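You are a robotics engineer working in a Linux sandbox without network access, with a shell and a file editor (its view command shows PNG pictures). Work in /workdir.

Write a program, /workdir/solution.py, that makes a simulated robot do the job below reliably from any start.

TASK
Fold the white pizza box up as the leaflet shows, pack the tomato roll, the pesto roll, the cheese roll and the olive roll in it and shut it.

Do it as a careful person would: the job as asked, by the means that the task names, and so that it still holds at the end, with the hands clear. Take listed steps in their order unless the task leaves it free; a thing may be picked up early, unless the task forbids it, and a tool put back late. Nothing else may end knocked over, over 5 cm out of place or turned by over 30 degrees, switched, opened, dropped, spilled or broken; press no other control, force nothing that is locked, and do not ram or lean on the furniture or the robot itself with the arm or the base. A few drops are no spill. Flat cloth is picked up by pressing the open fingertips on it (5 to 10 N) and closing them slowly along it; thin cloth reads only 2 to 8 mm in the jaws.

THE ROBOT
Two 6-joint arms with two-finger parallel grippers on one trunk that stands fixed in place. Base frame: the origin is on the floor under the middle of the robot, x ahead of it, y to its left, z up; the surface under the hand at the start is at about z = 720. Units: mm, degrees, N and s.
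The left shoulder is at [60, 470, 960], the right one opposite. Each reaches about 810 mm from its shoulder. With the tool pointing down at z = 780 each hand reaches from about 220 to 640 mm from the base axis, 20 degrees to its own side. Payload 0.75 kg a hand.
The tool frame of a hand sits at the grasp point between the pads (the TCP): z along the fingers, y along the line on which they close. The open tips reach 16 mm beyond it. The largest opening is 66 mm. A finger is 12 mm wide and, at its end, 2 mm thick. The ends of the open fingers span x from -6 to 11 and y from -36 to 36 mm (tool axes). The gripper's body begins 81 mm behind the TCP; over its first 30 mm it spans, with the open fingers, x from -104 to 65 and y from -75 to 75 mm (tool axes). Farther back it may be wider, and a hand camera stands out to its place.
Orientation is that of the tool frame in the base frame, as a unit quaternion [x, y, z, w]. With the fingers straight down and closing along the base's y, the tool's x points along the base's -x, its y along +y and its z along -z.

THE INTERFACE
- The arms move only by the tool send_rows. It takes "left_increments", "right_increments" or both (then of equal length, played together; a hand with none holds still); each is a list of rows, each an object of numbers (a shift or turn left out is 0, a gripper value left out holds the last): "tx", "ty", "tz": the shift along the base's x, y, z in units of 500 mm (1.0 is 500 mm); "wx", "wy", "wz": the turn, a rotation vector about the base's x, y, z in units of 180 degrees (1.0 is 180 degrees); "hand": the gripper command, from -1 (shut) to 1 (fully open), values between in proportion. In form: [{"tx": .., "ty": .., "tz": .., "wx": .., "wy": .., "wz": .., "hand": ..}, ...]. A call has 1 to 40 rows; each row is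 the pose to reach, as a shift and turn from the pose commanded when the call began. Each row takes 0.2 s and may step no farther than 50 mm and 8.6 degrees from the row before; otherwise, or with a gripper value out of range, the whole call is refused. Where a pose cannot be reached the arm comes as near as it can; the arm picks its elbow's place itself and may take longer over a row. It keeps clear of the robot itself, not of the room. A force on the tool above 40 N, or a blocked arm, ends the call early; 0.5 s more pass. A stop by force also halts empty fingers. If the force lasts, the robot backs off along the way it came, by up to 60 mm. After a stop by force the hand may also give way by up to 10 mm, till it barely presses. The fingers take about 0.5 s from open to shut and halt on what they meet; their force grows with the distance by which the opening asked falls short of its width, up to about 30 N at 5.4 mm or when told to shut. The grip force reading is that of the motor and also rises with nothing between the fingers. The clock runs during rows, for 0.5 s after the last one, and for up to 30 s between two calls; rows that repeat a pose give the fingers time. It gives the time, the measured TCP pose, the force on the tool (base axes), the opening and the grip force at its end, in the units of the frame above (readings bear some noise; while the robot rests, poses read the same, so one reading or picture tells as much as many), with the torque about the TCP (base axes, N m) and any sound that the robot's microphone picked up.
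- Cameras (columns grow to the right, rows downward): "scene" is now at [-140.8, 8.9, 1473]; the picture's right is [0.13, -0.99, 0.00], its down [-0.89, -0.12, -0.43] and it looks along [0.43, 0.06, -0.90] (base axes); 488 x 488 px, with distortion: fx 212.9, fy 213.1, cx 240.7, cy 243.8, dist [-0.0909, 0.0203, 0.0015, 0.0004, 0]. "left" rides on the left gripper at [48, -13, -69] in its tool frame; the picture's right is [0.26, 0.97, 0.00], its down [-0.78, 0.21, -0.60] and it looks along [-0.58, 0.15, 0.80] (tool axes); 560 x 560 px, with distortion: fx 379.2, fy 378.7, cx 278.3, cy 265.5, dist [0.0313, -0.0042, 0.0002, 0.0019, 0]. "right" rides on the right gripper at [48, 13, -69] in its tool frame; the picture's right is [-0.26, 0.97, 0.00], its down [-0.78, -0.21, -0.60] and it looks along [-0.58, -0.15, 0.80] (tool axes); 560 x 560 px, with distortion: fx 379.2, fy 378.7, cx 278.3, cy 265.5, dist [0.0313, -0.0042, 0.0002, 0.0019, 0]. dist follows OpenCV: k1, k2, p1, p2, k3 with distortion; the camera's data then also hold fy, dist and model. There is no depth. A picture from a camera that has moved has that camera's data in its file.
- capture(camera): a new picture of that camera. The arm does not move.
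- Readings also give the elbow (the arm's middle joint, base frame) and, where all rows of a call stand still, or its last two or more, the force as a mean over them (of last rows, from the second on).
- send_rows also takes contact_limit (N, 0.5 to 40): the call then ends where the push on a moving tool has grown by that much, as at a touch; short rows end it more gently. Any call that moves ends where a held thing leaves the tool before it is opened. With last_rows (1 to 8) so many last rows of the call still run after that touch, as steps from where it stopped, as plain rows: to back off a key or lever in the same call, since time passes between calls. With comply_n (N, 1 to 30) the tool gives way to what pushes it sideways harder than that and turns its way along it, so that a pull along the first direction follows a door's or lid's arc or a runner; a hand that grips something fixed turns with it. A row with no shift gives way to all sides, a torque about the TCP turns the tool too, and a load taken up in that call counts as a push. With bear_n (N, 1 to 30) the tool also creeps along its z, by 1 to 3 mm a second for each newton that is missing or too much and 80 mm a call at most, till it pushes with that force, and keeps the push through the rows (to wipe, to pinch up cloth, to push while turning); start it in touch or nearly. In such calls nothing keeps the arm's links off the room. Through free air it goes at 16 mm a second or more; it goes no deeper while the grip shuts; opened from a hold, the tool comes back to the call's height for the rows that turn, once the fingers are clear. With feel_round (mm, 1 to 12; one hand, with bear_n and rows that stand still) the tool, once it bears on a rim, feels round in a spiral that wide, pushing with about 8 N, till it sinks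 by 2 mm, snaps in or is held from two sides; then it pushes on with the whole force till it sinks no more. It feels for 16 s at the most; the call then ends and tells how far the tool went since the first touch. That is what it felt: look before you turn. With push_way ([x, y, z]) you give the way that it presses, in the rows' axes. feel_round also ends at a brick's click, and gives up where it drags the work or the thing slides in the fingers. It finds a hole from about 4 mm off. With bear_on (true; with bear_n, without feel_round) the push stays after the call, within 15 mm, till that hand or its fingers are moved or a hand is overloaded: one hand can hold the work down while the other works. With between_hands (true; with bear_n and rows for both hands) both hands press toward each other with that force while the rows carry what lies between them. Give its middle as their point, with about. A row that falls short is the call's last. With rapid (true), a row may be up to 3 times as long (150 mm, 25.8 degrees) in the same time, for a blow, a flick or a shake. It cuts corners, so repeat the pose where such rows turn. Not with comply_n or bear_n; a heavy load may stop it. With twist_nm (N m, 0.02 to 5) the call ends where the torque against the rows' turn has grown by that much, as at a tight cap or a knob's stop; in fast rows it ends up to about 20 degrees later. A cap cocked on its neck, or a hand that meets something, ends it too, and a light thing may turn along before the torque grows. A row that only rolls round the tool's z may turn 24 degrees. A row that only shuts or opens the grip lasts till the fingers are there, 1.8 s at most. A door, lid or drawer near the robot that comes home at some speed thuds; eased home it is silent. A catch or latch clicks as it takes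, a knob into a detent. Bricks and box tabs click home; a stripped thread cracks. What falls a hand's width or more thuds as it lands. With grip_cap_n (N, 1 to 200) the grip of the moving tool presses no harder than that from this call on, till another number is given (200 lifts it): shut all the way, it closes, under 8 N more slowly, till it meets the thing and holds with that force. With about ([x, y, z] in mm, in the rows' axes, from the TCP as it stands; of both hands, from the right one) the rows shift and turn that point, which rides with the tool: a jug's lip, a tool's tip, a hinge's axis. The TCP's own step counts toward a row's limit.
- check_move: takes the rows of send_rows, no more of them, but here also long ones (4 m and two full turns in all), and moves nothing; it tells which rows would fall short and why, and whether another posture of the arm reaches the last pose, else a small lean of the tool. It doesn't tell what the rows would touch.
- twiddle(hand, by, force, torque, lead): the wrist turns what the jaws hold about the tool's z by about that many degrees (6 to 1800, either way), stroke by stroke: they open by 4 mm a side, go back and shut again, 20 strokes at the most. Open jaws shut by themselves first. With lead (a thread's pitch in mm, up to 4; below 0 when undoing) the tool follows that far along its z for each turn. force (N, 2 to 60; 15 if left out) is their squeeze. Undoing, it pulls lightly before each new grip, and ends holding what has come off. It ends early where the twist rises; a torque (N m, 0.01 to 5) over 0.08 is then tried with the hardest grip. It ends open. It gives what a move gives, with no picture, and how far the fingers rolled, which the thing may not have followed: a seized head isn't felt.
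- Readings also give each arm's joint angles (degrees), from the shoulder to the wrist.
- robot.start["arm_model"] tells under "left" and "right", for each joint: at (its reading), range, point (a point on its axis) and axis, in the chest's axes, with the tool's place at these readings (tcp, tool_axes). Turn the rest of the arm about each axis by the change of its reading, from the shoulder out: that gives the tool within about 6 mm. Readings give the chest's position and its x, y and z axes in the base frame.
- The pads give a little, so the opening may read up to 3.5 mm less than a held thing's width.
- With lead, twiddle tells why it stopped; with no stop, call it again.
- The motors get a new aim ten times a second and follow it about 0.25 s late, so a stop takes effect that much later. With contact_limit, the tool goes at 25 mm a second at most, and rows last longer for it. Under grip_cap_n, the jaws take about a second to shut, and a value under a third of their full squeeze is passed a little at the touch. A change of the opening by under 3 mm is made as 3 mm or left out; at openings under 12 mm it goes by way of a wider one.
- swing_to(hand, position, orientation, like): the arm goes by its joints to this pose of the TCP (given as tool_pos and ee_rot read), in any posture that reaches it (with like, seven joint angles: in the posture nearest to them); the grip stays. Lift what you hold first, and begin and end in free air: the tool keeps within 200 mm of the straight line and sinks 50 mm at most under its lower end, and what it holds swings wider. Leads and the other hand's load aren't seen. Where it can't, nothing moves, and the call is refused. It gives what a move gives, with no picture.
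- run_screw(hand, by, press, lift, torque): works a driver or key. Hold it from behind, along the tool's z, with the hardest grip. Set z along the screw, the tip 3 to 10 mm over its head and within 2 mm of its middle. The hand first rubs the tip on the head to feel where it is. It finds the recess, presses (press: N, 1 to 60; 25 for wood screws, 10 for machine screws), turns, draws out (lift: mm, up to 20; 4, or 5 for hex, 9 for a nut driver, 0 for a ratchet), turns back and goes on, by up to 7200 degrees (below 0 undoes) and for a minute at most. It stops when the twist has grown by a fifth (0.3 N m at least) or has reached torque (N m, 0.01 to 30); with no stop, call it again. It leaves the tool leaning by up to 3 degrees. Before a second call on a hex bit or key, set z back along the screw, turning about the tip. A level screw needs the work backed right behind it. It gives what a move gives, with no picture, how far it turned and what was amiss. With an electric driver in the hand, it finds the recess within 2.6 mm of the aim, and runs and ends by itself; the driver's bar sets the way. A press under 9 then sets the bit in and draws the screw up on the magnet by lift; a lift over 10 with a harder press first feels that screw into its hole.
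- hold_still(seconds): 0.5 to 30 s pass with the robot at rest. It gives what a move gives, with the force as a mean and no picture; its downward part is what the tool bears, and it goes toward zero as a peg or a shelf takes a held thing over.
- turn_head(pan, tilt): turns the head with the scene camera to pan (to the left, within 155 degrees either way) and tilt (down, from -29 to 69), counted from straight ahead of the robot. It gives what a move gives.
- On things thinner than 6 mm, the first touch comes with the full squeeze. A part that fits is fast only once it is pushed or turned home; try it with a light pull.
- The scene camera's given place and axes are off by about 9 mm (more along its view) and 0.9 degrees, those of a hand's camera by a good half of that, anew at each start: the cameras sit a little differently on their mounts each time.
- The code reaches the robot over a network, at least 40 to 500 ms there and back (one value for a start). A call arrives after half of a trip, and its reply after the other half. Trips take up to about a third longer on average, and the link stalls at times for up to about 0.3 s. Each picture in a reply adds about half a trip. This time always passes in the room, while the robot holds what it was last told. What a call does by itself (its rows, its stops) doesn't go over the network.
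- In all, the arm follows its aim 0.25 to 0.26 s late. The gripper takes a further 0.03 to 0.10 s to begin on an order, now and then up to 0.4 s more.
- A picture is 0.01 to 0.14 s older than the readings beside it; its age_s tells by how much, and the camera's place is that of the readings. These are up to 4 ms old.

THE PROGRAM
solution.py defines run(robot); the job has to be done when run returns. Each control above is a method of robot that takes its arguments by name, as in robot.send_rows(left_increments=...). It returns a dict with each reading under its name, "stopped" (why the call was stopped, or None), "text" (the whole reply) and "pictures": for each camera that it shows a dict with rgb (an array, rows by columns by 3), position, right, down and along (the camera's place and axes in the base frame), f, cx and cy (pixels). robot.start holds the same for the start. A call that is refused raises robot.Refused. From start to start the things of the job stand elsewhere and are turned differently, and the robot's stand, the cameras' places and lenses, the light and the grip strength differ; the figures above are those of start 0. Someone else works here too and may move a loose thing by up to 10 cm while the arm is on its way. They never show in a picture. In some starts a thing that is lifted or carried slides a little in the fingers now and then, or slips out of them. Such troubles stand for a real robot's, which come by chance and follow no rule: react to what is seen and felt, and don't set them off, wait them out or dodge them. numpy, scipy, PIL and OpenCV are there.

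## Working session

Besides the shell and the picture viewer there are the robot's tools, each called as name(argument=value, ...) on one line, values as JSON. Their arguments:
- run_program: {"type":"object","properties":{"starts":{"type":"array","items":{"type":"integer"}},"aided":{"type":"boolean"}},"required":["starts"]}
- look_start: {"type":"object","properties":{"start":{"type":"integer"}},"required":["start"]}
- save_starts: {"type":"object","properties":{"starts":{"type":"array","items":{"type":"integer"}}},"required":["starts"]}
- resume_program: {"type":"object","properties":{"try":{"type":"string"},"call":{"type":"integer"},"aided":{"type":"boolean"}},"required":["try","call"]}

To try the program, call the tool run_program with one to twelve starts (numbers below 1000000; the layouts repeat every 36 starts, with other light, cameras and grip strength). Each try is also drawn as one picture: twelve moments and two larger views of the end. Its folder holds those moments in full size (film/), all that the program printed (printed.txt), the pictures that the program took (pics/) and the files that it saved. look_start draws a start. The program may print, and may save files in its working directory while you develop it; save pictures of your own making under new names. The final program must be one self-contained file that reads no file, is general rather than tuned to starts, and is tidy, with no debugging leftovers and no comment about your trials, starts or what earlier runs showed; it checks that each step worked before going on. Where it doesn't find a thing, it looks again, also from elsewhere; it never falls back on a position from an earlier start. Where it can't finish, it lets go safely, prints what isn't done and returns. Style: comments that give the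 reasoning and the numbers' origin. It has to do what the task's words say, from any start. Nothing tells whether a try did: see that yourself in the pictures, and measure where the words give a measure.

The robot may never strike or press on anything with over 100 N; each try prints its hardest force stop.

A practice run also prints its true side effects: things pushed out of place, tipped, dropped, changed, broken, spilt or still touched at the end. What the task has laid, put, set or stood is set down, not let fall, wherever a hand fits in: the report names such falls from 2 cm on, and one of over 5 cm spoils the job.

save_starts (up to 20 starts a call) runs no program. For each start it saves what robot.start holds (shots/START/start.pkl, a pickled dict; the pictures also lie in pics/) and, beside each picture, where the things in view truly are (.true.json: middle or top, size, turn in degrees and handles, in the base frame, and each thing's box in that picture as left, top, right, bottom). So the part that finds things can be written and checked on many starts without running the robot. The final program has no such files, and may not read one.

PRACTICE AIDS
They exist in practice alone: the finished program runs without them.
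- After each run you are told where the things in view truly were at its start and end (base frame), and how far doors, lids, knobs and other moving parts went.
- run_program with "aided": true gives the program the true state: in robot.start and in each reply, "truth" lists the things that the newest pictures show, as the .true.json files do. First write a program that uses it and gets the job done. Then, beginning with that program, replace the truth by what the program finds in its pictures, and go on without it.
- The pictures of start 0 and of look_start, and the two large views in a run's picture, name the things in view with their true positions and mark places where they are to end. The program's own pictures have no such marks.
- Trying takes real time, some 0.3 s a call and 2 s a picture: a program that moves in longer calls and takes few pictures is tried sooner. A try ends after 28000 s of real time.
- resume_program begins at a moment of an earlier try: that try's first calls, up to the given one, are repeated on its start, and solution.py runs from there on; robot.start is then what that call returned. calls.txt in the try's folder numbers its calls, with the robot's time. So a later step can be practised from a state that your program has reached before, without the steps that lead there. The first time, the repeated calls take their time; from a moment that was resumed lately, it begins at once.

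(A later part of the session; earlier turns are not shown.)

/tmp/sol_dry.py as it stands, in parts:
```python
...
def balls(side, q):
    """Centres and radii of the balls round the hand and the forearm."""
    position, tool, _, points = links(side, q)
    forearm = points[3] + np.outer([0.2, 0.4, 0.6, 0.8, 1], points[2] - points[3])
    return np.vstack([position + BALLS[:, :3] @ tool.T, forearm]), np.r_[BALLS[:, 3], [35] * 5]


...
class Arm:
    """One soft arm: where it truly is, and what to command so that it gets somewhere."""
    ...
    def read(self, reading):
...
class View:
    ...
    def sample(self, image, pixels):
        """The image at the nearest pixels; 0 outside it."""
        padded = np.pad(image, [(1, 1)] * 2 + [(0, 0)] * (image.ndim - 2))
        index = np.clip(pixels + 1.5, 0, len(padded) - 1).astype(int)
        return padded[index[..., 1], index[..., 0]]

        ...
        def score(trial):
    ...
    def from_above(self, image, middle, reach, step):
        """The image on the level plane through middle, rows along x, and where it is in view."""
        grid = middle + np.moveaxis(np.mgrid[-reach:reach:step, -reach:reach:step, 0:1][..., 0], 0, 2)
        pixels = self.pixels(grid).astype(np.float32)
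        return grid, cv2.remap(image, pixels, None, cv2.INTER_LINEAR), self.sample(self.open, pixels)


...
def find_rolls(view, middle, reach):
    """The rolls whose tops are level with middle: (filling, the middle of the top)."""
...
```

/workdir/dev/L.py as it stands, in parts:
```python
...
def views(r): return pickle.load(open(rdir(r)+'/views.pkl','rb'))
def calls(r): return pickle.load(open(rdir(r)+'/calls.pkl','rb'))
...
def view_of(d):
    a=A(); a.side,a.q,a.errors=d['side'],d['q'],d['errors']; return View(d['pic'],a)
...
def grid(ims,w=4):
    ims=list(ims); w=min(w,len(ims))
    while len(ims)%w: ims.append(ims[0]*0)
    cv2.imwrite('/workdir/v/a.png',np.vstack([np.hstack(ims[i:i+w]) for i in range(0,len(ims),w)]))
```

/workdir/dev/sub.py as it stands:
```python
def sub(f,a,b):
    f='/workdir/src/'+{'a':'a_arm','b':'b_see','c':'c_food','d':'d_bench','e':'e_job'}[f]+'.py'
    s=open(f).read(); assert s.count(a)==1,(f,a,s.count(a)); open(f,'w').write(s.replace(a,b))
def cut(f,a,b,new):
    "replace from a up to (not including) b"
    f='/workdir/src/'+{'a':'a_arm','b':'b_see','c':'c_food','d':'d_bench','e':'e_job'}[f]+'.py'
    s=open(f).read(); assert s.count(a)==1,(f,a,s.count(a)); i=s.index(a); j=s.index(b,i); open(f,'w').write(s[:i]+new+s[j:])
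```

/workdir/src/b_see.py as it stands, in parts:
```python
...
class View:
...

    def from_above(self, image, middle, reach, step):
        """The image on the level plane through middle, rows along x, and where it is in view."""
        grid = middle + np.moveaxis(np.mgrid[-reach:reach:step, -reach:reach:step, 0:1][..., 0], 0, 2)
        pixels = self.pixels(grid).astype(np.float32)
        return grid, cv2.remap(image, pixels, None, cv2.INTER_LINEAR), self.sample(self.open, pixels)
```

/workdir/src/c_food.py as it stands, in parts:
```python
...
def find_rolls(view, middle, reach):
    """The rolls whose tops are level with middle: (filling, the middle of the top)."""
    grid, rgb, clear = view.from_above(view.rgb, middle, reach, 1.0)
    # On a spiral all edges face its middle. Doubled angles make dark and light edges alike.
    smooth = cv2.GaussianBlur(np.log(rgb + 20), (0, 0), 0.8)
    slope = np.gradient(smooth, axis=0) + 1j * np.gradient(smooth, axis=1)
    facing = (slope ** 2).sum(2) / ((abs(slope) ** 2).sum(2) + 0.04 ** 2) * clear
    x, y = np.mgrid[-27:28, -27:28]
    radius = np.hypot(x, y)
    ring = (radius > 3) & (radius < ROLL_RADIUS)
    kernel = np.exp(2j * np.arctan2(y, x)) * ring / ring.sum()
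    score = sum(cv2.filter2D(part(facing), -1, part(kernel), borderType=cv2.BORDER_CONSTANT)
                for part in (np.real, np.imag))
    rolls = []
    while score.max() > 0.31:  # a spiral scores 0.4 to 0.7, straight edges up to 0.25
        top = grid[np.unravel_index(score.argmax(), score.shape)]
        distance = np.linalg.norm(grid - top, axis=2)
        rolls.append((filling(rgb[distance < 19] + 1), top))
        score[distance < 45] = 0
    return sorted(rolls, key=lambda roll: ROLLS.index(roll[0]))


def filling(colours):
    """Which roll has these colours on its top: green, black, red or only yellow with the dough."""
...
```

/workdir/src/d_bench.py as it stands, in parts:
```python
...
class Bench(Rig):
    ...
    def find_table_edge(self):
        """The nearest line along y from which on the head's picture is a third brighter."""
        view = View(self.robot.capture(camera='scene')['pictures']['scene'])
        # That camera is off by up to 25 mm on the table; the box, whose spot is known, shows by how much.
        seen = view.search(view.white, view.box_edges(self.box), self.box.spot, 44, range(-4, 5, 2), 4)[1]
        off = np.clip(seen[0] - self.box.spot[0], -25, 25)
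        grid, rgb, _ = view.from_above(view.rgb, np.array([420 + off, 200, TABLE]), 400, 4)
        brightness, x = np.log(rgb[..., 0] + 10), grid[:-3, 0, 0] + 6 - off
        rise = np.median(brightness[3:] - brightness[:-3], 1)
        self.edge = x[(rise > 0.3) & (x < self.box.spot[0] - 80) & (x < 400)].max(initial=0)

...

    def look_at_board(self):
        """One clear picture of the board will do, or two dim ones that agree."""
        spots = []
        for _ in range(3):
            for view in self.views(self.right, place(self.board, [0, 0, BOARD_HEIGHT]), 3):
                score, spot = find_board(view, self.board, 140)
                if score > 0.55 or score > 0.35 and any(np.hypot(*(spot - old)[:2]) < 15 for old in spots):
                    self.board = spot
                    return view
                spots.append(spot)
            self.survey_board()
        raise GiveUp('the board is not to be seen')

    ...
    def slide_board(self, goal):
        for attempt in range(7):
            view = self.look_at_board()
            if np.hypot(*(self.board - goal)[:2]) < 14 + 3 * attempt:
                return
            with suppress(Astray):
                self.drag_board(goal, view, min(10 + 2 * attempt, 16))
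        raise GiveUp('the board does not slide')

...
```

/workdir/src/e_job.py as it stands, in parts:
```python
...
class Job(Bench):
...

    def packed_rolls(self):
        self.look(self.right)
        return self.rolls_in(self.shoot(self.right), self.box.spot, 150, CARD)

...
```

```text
truly, at the end (base frame, mm): white pizza box middle [418.0, 15.0, 721.0], turned 0.0 degrees; tomato roll middle [457.0, 56.0, 733.0], turned 46.0 degrees; white pizza box inside top [418.0, 17.0, 723.0], turned 0.0 degrees; pesto roll middle [377.0, 55.0, 733.0], turned 121.0 degrees; cheese roll middle [458.0, -13.0, 733.0], turned -139.0 degrees; olive roll middle [327.0, -318.0, 742.0], turned -151.0 degrees; serving board middle [390.0, -300.0, 726.0], turned -31.0 degrees; white pizza box lid flap middle [419.0, 301.0, 858.0], turned to 75.3 degrees (shut 90.0, open 0.0); white pizza box wall top middle [417.0, -76.0, 773.0], turned to 87.1 degrees (shut 90.0, open 0.0); white pizza box front wall middle [417.0, -79.0, 747.0], turned to 89.4 degrees (shut 90.0, open 0.0); white pizza box inner wall middle [417.0, -72.0, 748.0], turned to 92.1 degrees (shut 90.0, open 0.0); white pizza box left lid wing middle [323.0, 223.0, 812.0], turned to 86.8 degrees (shut 90.0, open 0.0); white pizza box left side middle [318.0, 15.0, 747.0], turned to 89.1 degrees (shut 90.0, open 0.0); white pizza box lid middle [418.0, 230.0, 793.0], turned to -1.4 degrees (shut 90.0, open 0.0); white pizza box right lid wing middle [514.0, 222.0, 812.0], turned to 88.0 degrees (shut 90.0, open 0.0); white pizza box right side middle [517.0, 15.0, 747.0], turned to 90.3 degrees (shut 90.0, open 0.0)
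truly, parts that move: white pizza box left front ear turns from 90 (shut) to 0 (open) degrees: -0 at the start, -10 to 155.5 on the way, 89.6 at the end; white pizza box front wall turns from 90 (shut) to 0 (open) degrees: -0 at the start, -2.6 to 90.8 on the way, 89.4 at the end; white pizza box wall top turns from 90 (shut) to 0 (open) degrees: -0 at the start, -0.1 to 97.7 on the way, 87.1 at the end; white pizza box inner wall turns from 90 (shut) to 0 (open) degrees: -0 at the start, -0 to 109.4 on the way, 92.1 at the end; white pizza box left side turns from 90 (shut) to 0 (open) degrees: 0 at the start, 0 to 141.3 on the way, 89.1 at the end; white pizza box right front ear turns from 90 (shut) to 0 (open) degrees: -0 at the start, -42.5 to 153.5 on the way, 89.6 at the end; white pizza box right side turns from 90 (shut) to 0 (open) degrees: 0 at the start, 0 to 152 on the way, 90.3 at the end; white pizza box left back ear turns from 90 (shut) to 0 (open) degrees: 0 at the start, -10.3 to 158.2 on the way, 89.6 at the end
154) 255lookl [ 2 -3  0] FFE88/89; bend(F21 max156) 267lookl [ 3 -2  0] FBE89/88;
== turn_in_ears ck269 t560 [408.0, 257.0] y0 FS90 FFE89 FBE88 NS83 NFE88 NBE88
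 nip(F32 max26) 285lookl [ 1 -2  0] IW5/8;  ! 296 ['fold', 'nip'] stopped in row 17 (left hand): the force on the tool passed  []
 nip(F32 max13) 301lookl [ 1 -2  0] IW9/13; carry_by_side(F21) 311lookl [ 1 -3  0]; nip(F32 max42) 327lookl [ 1 -3  0] IW15/19; carry_by_side(F18) 337lookl [ 0 -2  0]; 352cal [ 0.2  0.3 -0.2 -1.4 -0.4  1.9] [420.   78.8   0.1];
== start_inner_wall ck352 t706 [417.0, 78.0] y0 IW18 FFE88 NS84 NFE88
  ! 366 ['lock_front', 'roll_front'] stopped in row 3 (right hand): the held thing left the tool; []
 roll_front(F28)  ! 375 ['lock_front', 'seat_front']  ['heard: click, click']
 seat_front(F35) 395lookl [ 0 -2  0] FW89/89;
== lock_front ck395 t788 [416.0, 78.0] y-1 FW89 WT90 IW89 FS90 FFE90 FBE88 NS89 NFE90 NBE88
 nip(F31 max36) 411lookl [ 1 -1  0] LF10/nan; 418lookl [ 0 -2  0]; nip(F34 max48) 434lookl [ 1 -2  0] LF21/nan; 437lookl [-1 -2 -1]; lift_lid(F30 max0) 447lookl [ 0 -2 -1] BW35/34 L-2/nan LF21/nan;
== raise_back ck447 t895 [423.0, 40.0] y0 FW90 WT89 IW92 BW34 FS90 FFE90 FBE90 NS89 NFE90 NBE90
 450lookl [-2 -2  0]; bend(F23 max150) 462lookl [ 2  0 -1] FWG88/nan BW35/nan; 465lookl [-1 -2 -1]; bend(F30 max153) 477lookl [ 2 -1  0] NWG88/nan BW34/nan; 480lookl [-1 -3  0]; 482lookl [2 0 0] LF2/2 BW33/nan; bend(F27 max129) 493lookl [-2  1 -1] LF78/75;
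== fold_lid_flaps ck497 t1037 [419.0, 15.0] y0 L-1 LF75 FWG88 NWG87
 499lookr [ 1 -1  0]; 502board [ 396. -297.  -32.] [390.0, -300.0]; move_roll(F32) 518lookr [ 2 -1  0]; 521board [ 397. -296.  -32.] [390.0, -300.0]; move_roll(F28) 537lookr [2 0 0]; 540board [ 398. -295.  -32.] [390.0, -300.0]; move_roll(F29) 556lookr [ 2 -1  0]; 561board [ 396. -297.  -31.] [390.0, -300.0]; 568lookr [1 0 0]; 571board [ 397. -296.  -32.] [390.0, -300.0]; 578lookr [ 2 -1  0]; 583board [ 395. -298.  -31.] [390.0, -300.0]; 590lookr [ 1 -1  0]; 597board [ 396. -297.  -31.] [390.0, -300.0]; 604lookr [ 2 -1  0]; 607board [ 397. -296.  -32.] [390.0, -300.0]; 614lookr [ 2 -1  0]; 619board [ 395. -298.  -31.] [390.0, -300.0]; 626lookr [ 2 -1  0]; 633board [ 396. -297.  -31.] [390.0, -300.0]; 640lookr [2 0 0]; 643board [ 397. -296.  -32.] [390.0, -300.0]; 650lookr [ 1 -1  0]; 655board [ 395. -298.  -31.] [390.0, -300.0];
FAILED 660 GiveUp('only 3 of the rolls are in the box') ['pack:1688'] [418.0, 15.0] y0 FW89 WT87 IW92 L-1 LF75 FFE90 NS89 NWG87 NFE90
```

```bash
cd /workdir && cat > /tmp/t1.py <<'E'
exec(open('/workdir/dev/L.py').read())
ims=[]
for r in ('084:26','084:48','084:65','084:70'):
    V=[d for d in views(r) if 'move_roll' in d['why']]
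    k=0
    for d in V[6:8]:
        v=view_of(d); o=d['truth']['olive roll']['centre']; top=np.array([*o[:2],752.])
        print(r,d['n'],[(n,(t-top).round(1)) for n,t in find_rolls(v,top,60)])
        im=v.rgb[...,::-1].astype(np.uint8).copy(); im[~v.open]=im[~v.open]*.5+[120,0,0]
        ims.append(cv2.resize(im,(400,400)))
grid(ims)
E
python3 /tmp/t1.py; python3 - <<'E'
exec(open('/workdir/dev/L.py').read())
for r,a,b in (('084:38',488,488),('084:70',427,427)):
  for c in calls(r):
    if a<=c[0]<=b: print(c[4]['text'][:900])
E
```

```text
084:26 510 []
084:26 520 [('olive', array([3., 0., 0.]))]
084:48 497 [('olive', array([-2., -1.,  0.]))]
084:48 499 []
084:65 563 [('olive', array([2., 2., 0.]))]
084:65 565 []
084:70 550 [('olive', array([-2.,  5.,  0.]))]
084:70 552 []
clock: 1019.7
left_tool_pos: [292.5, 15.5, 921.9]
left_ee_rot: [-0.127, 0.992, -0.015, -0.021]
left_contact_force: [-8.7, 17.8, -1.2]
left_wrist_torque: [0.31, 0.25, -0.04]
left_opening: 65.8
left_grasp_force: 0.1
left_joint angles: [61.8, 33.0, 0.0, 68.1, 3.0, 78.1, 75.6]
left_elbow: [161.2, 282.0, 1179.0]
left hand out of reach, approached as far as the arm can: row 1 (row 1: the arm would meet the other arm; short by 11.0 mm and 2.0 degrees)
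right_tool_pos: [391.8, -81.2, 768.5]
right_ee_rot: [-0.03, 0.995, -0.029, 0.095]
right_contact_force: [12.4, 14.7, -7.0]
right_wrist_torque: [-0.36, 0.28, -0.12]
right_opening: 8.4
right_grasp_force: 33.3
right_joint angles: [53.6, 43.5, 0.0, 81.5, -13.5, 51.6, 58.3]
right_elbow: [207.9, -269.1, 1137.0]
left joints allow a turn about the tool's z of: [70.0, -100.0]
chest position: [0.0, 0.0, 959.9]
chest axes: [[1.0, 0.0, 0.0], [0.0, 1.0, 0.0], [
clock: 896.9
left_tool_pos: [280.4, 8.4, 940.6]
left_ee_rot: [-0.083, 0.996, 0.011, 0.019]
left_contact_force: [-6.2, 15.5, -0.8]
left_wrist_torque: [0.11, 0.21, -0.02]
left_opening: 66.0
left_grasp_force: 0.0
left_joint angles: [65.4, 33.6, 0.0, 63.4, -2.4, 83.5, 75.2]
left_elbow: [149.9, 273.8, 1177.0]
left hand out of reach, approached as far as the arm can: row 2 (row 2: the arm would meet the other arm; short by 21.0 mm and 3.0 degrees)
right_tool_pos: [391.0, -66.9, 769.2]
right_ee_rot: [-0.009, 0.996, 0.003, 0.089]
right_contact_force: [12.6, 16.2, -7.4]
right_wrist_torque: [-0.34, 0.06, -0.03]
right_opening: 8.5
right_grasp_force: 32.7
right_joint angles: [53.6, 43.9, 0.0, 80.4, -10.4, 49.9, 58.9]
right_elbow: [209.0, -267.9, 1135.0]
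left joints allow a turn about the tool's z of: [0.0, 0.0]
chest position: [-0.0, 0.1, 959.8]
chest axes: [[1.0, 0.0, 0.0], [0.0, 1.0, 0.0], [0.0, 0
```

View /workdir/v/a.png

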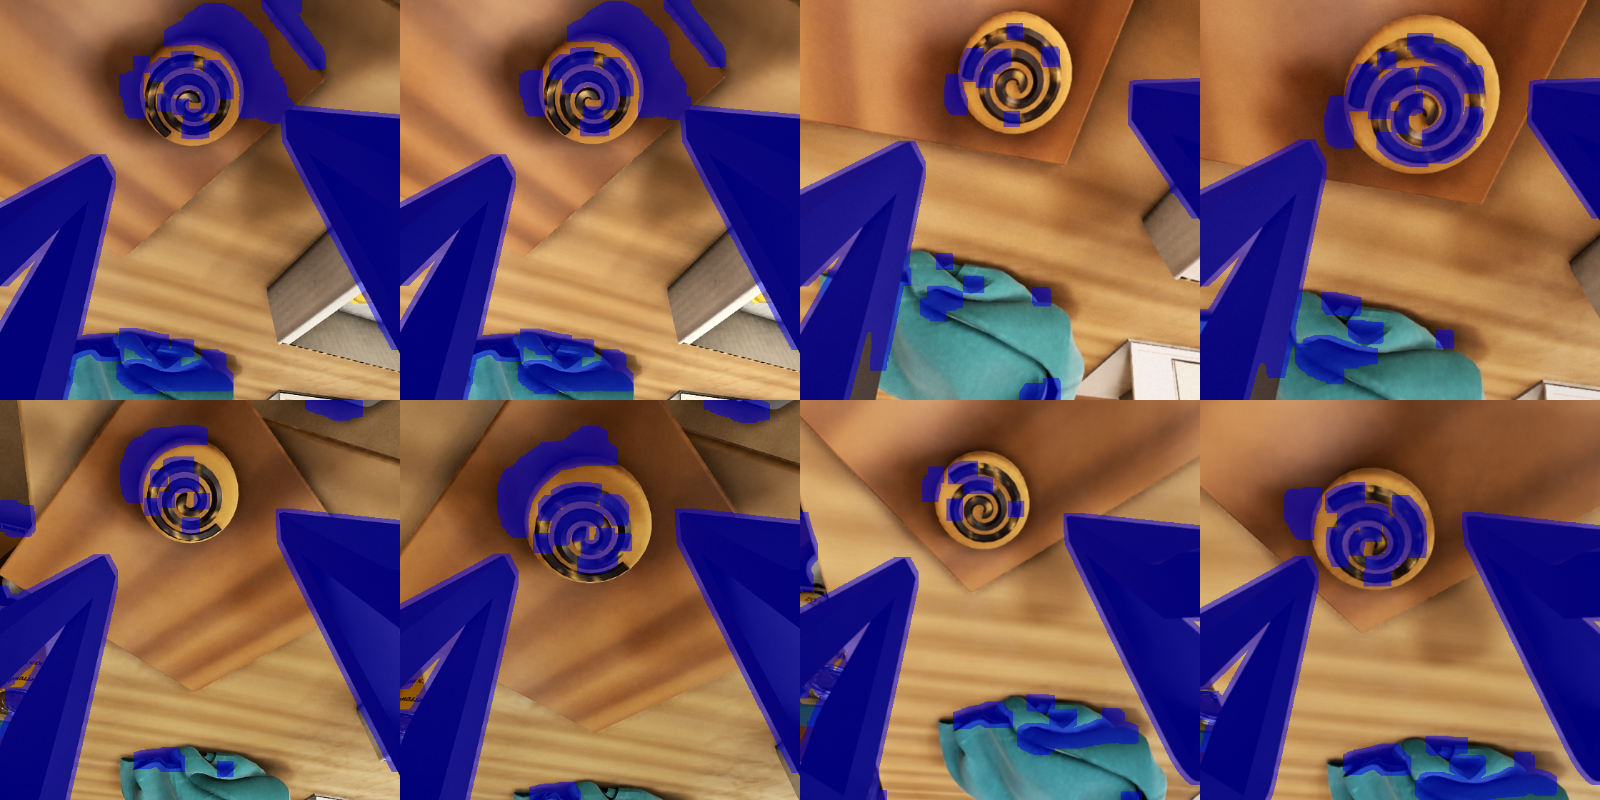

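```bash
cd /workdir && cat > /tmp/e.py <<'E'
exec(open('/workdir/dev/sub.py').read())
cut('b','    def from_above','        grid = middle','''    def from_above(self, middle, reach, step):
        """Points of the level plane through middle, rows along x, and their colours."""
''')
sub('b','return grid, cv2.remap(image, pixels, None, cv2.INTER_LINEAR), self.sample(self.open, pixels)','return grid, cv2.remap(self.rgb, pixels, None, cv2.INTER_LINEAR)')
sub('c','grid, rgb, clear = view.from_above(view.rgb, middle, reach, 1.0)','grid, rgb = view.from_above(middle, reach, 1.0)')
sub('c',' + 0.04 ** 2) * clear',' + 0.04 ** 2)')
sub('d','grid, rgb, _ = view.from_above(view.rgb, np','grid, rgb = view.from_above(np')
E
python3 /tmp/e.py; cat > /tmp/t1.py <<'E'
exec(open('/workdir/dev/L.py').read())
src=open('/workdir/src/c_food.py').read()
exec(src.replace("while score.max() > 0.31:","while score.max() > 0.2:").replace("rolls.append((filling(rgb[distance < 19] + 1), top))","rolls.append((filling(rgb[distance < 19] + 1), top, score.max()))"))
from multiprocessing import Pool
cv2.setNumThreads(1)
def f(r):
    T=[];F=[];M=[];W=[]
    for d in views(r):
        if d['side']!='right' or not set(d['why'])&{'move_roll','drag_board','packed_rolls','look_at_board'}: continue
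        v=view_of(d); R={k:np.array(t['centre']) for k,t in d['truth'].items() if k.endswith(' roll')}
        if not R: continue
        close=bool(set(d['why'][-1:])&{'move_roll','drag_board'})
        for z in {round(c[2]) for c in R.values()}:
            c=np.mean([c for c in R.values() if round(c[2])==z],0)
            for n,t,s in find_rolls(v,c+[0,0,10],110 if close else 260):
                k,e=min(((k,np.hypot(*(t-c)[:2])) for k,c in R.items()),key=lambda a:a[1])
                if e<14:
                    T.append((round(float(s),2),d['n']))
                    if k.split()[0]!=n and s>.31: W.append((d['n'],k,n))
                elif e>35: F.append((round(float(s),2),d['n']))
    return r,len(T),sorted(T)[:6],sorted(F)[-4:],W[:3]
with Pool(2) as p:
    for o in p.map(f,['084:26','084:48','084:65','084:70','084:55','083:111']): print(*o)
for r,n in (('084:38',488),('084:70',427),('084:48',381),('084:60',460)):
    c=[c for c in calls(r) if c[0]==n][0][4]; A2=[]
    for s in ('left','right'):
        a=Arm.__new__(Arm); a.side=s; a.errors=np.zeros(12); a.read(c); A2.append(a)
    m,ra=balls('left',A2[0].q); t,rb=balls('right',A2[1].q); D=np.linalg.norm(m[:,None]-t,axis=2)-ra[:,None]-rb
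    print(r,D.min().round(),np.unravel_index(D.argmin(),D.shape))
E
python3 /tmp/t1.py; cat dev/tr6.py; python3 dev/tr6.py 084:45 328 364 'front wall' 'wall top' 'inner wall' | cut -c1-220
```

```text
084:26 173 [(0.34, 518), (0.34, 542), (0.34, 594), (0.35, 508), (0.35, 530), (0.35, 552)] [(0.29, 522), (0.29, 528), (0.29, 540), (0.3, 582)] [(449, 'tomato roll', 'olive')]
084:48 176 [(0.2, 476), (0.2, 492), (0.2, 493), (0.2, 512), (0.2, 542), (0.2, 543)] [(0.31, 55), (0.31, 535), (0.31, 565), (0.31, 575)] [(440, 'tomato roll', 'olive')]
084:65 132 [(0.24, 523), (0.35, 631), (0.36, 595), (0.42, 44), (0.42, 595), (0.42, 631)] [(0.29, 571), (0.29, 595), (0.29, 607), (0.29, 631)] []
084:70 89 [(0.3, 508), (0.37, 531), (0.39, 44), (0.41, 44), (0.43, 62), (0.44, 529)] [(0.3, 548), (0.31, 525), (0.31, 558), (0.32, 506)] [(44, 'cheese roll', 'olive'), (62, 'cheese roll', 'olive')]
084:55 78 [(0.35, 44), (0.38, 46), (0.42, 46), (0.44, 57), (0.44, 507), (0.46, 486)] [(0.27, 505), (0.29, 59), (0.32, 484), (0.36, 526)] []
083:111 61 [(0.35, 593), (0.39, 557), (0.42, 573), (0.43, 609), (0.44, 36), (0.44, 591)] [(0.31, 36), (0.31, 573), (0.31, 609), (0.32, 591)] [(557, 'tomato roll', 'olive')]
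084:38 11.0 (np.int64(12), np.int64(14))
084:70 20.0 (np.int64(1), np.int64(15))
084:48 21.0 (np.int64(1), np.int64(15))
084:60 5.0 (np.int64(12), np.int64(14))
exec(open('/workdir/dev/L.py').read())
run,a,b=sys.argv[1],int(sys.argv[2]),int(sys.argv[3]); V=views(run)
def errs(side,n):
    c=[d for d in V if d['side']==side]; return ([d for d in c if d['n']<=n+3] or c)[-1]['errors'] if c else np.zeros(12)
S={v:k for k,v in TRUE.items()}
for n,k,f,stack,r,T in calls(run):
    if a<=n<=b and k!='capture':
        o=[]; spot=[d for d in V if d['n']<=n+1][-1]['spot']
        for side in ('left','right'):
            arm=Arm.__new__(Arm); arm.side=side; arm.errors=errs(side,n); arm.read(r); o+=[((arm.tip()-place(spot,[0,0,0]))@rz(spot[2])).round(),(np.array(r[side+'_contact_force'])@rz(spot[2])).round(),f'g{arm.gap:.0f}']
        print(n,[x for x in stack if x not in('send','play','go')][-1],*o,T.get('',[0,'??',0])[1][:2],T.get('',[0,0,0])[2],*[''.join(w[0] for w in S.get(k,k).split()).upper()+f'{t[0]:.0f}' for k,t in T.items() if t[0] is not None and k in sys.argv[4:]])
329 travel [ 7. 58. 73.] [-11.  12.   3.] g66 [ -47. -183.  150.] [-11. -12.  -2.] g66 [420.0, 75.0] 1.0 IW19 WT0 FW-0
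331 land [13. 65. 29.] [ 3. -4.  5.] g66 [ -47. -183.  150.] [-11. -13.  -2.] g66 [420.0, 75.0] 1.0 IW19 WT0 FW-0
332 touch_down [ 8. 69. 11.] [ 3. -4.  6.] g66 [ -47. -183.  150.] [-11. -12.  -1.] g66 [420.0, 75.0] 1.0 IW19 WT0
333 touch_down [ 5. 72.  2.] [ 4. -5.  9.] g66 [ -47. -184.  148.] [-11. -12.  -2.] g66 [420.0, 75.0] 1.0 IW19 WT0
334 touch_down [ 5. 72.  2.] [ 4. -3. 14.] g66 [ -47. -184.  148.] [-10. -13.  -3.] g66 [420.0, 75.0] 1.0 IW19 WT0
335 travel [-0. 66.  2.] [ 4. -4. 15.] g66 [  -1. -213.   74.] [3. 1. 4.] g0 [420.0, 75.0] 1.0 IW19 WT0 FW-0
337 roll_front [-0. 66.  2.] [ 3. -5. 14.] g66 [  -3. -217.    5.] [-8. -5.  8.] g0 [420.0, 75.0] 1.0 IW19 WT0 FW-0
338 trace [ 0. 67.  2.] [ 4. -3. 15.] g66 [ -3. -97.  38.] [ 7.  7. 11.] g36 [420.0, 75.0] 1.0 WT66 FW84 IW45
339 wait [ 0. 67.  2.] [ 4. -4. 18.] g66 [ -3. -98.  38.] [ 3.  4. 11.] g36 [420.0, 75.0] 1.0 WT68 FW84 IW45
340 trace [ 0. 67.  3.] [-3.  4.  4.] g66 [ -2. -89.  35.] [12. 10. -0.] g32 [421.0, 75.0] 1.0 WT69 FW89 IW50
341 trace [ 0. 67.  3.] [-0.  0.  4.] g66 [ -3. -90.  31.] [12. 12.  1.] g32 [421.0, 75.0] 1.0 WT70 FW87 IW61
342 trace [ 1. 67.  2.] [ 1.  3. 20.] g66 [ -1. -88.   7.] [-13. -18.   6.] g29 [421.0, 75.0] 1.0 IW86 FW88 WT71
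343 roll_front [ 1. 67.  2.] [-1.  0. 20.] g66 [ -1. -92.   4.] [18. 25. -9.] g26 [421.0, 76.0] 1.0 IW94 FW89 WT69
344 roll_front [ 1. 67.  2.] [ 0.  1. 18.] g66 [ -2. -92.   4.] [ 16.  24. -11.] g20 [421.0, 75.0] 1.0 IW98 FW89 WT69
345 roll_front [ 1. 67.  2.] [ 0.  1. 18.] g66 [ -2. -96.   5.] [17. 25. -9.] g15 [421.0, 75.0] 1.0 FW90 IW106 WT69
346 roll_front [ 1. 67.  2.] [ 1.  1. 18.] g66 [ -3. -97.   5.] [16. 25. -3.] g8 [421.0, 75.0] 1.0 FW90 IW110 WT70
347 grip [ 1. 66.  2.] [ 1. -0. 17.] g66 [ -3. -98.   5.] [16. 25. -4.] g9 [421.0, 75.0] 1.0 FW90 IW110 WT70
348 grip [ 1. 66.  2.] [ 0.  1. 17.] g66 [ -3. -98.   5.] [14. 22. -3.] g9 [421.0, 75.0] 1.0 FW90 IW110 WT70
349 grip [ 1. 66.  2.] [ 0.  1. 16.] g66 [ -3. -98.   5.] [11. 18. -3.] g8 [421.0, 75.0] 1.0 FW90 IW110 WT70
350 seat_front [ 0. 65.  2.] [ 1.  0. 16.] g66 [ -4. -99.   5.] [-13. -21.   7.] g8 [421.0, 74.0] 0.0 FW90 IW110 WT70
351 seat_front [ 0. 65.  2.] [ 0.  1. 17.] g66 [ -4. -99.   4.] [-14. -22.   6.] g9 [421.0, 74.0] 0.0 FW90 IW109 WT71
352 seat_front [ 0. 65.  2.] [-1.  2. 18.] g66 [ -4. -99.   5.] [17. 23. -5.] g8 [421.0, 74.0] 0.0 FW90 IW113 WT67
353 grip [ 0. 65.  2.] [-8.  8. 14.] g66 [ -4. -99.   5.] [15. 22. -8.] g9 [421.0, 74.0] 0.0 FW90 IW113 WT67
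354 seat_front [ 0. 65.  2.] [-6.  7. 16.] g66 [ -4. -99.   4.] [ -7. -11.   7.] g9 [421.0, 74.0] 0.0 FW90 IW113 WT67
355 seat_front [ 0. 65.  2.] [-7.  6. 17.] g66 [ -4. -99.   4.] [ 9. 13.  7.] g10 [421.0, 74.0] 0.0 FW90 IW113 WT67
356 seat_front [-0. 65.  2.] [-6.  7. 17.] g66 [ -4. -99.   2.] [17. 26. -8.] g9 [420.0, 74.0] 0.0 FW90 IW113 WT67
357 grip [-0. 65.  2.] [-7.  6. 17.] g66 [ -5. -99.   3.] [  6.   9. -10.] g18 [420.0, 74.0] 0.0 FW90 IW109 WT65
358 rise [-1. 64.  2.] [-2.  2. 16.] g66 [  -4. -103.   72.] [-2. -3. -8.] g18 [420.0, 72.0] 0.0 IW67 WT40 FW52
359 travel [ 0. 69.  2.] [-3.  2. 16.] g66 [  3. -89. 122.] [-18. -22.  -2.] g60 [420.0, 72.0] 0.0 IW67 WT40 FW52
361 travel [ 0. 69.  2.] [-2.  4. 16.] g66 [-105.  -86.  192.] [13. 23. -1.] g66 [420.0, 72.0] 0.0 IW67 FW52
363 travel [ 0. 69.  2.] [-2.  3. 15.] g66 [ -1. -89. 124.] [-20. -24.  -2.] g60 [420.0, 72.0] 0.0 IW67 WT40 FW52
364 land [ 0. 69.  2.] [-3.  2. 16.] g66 [ -2. -92.  79.] [4. 5. 6.] g60 [420.0, 72.0] 0.0 IW67 WT40 FW52
```

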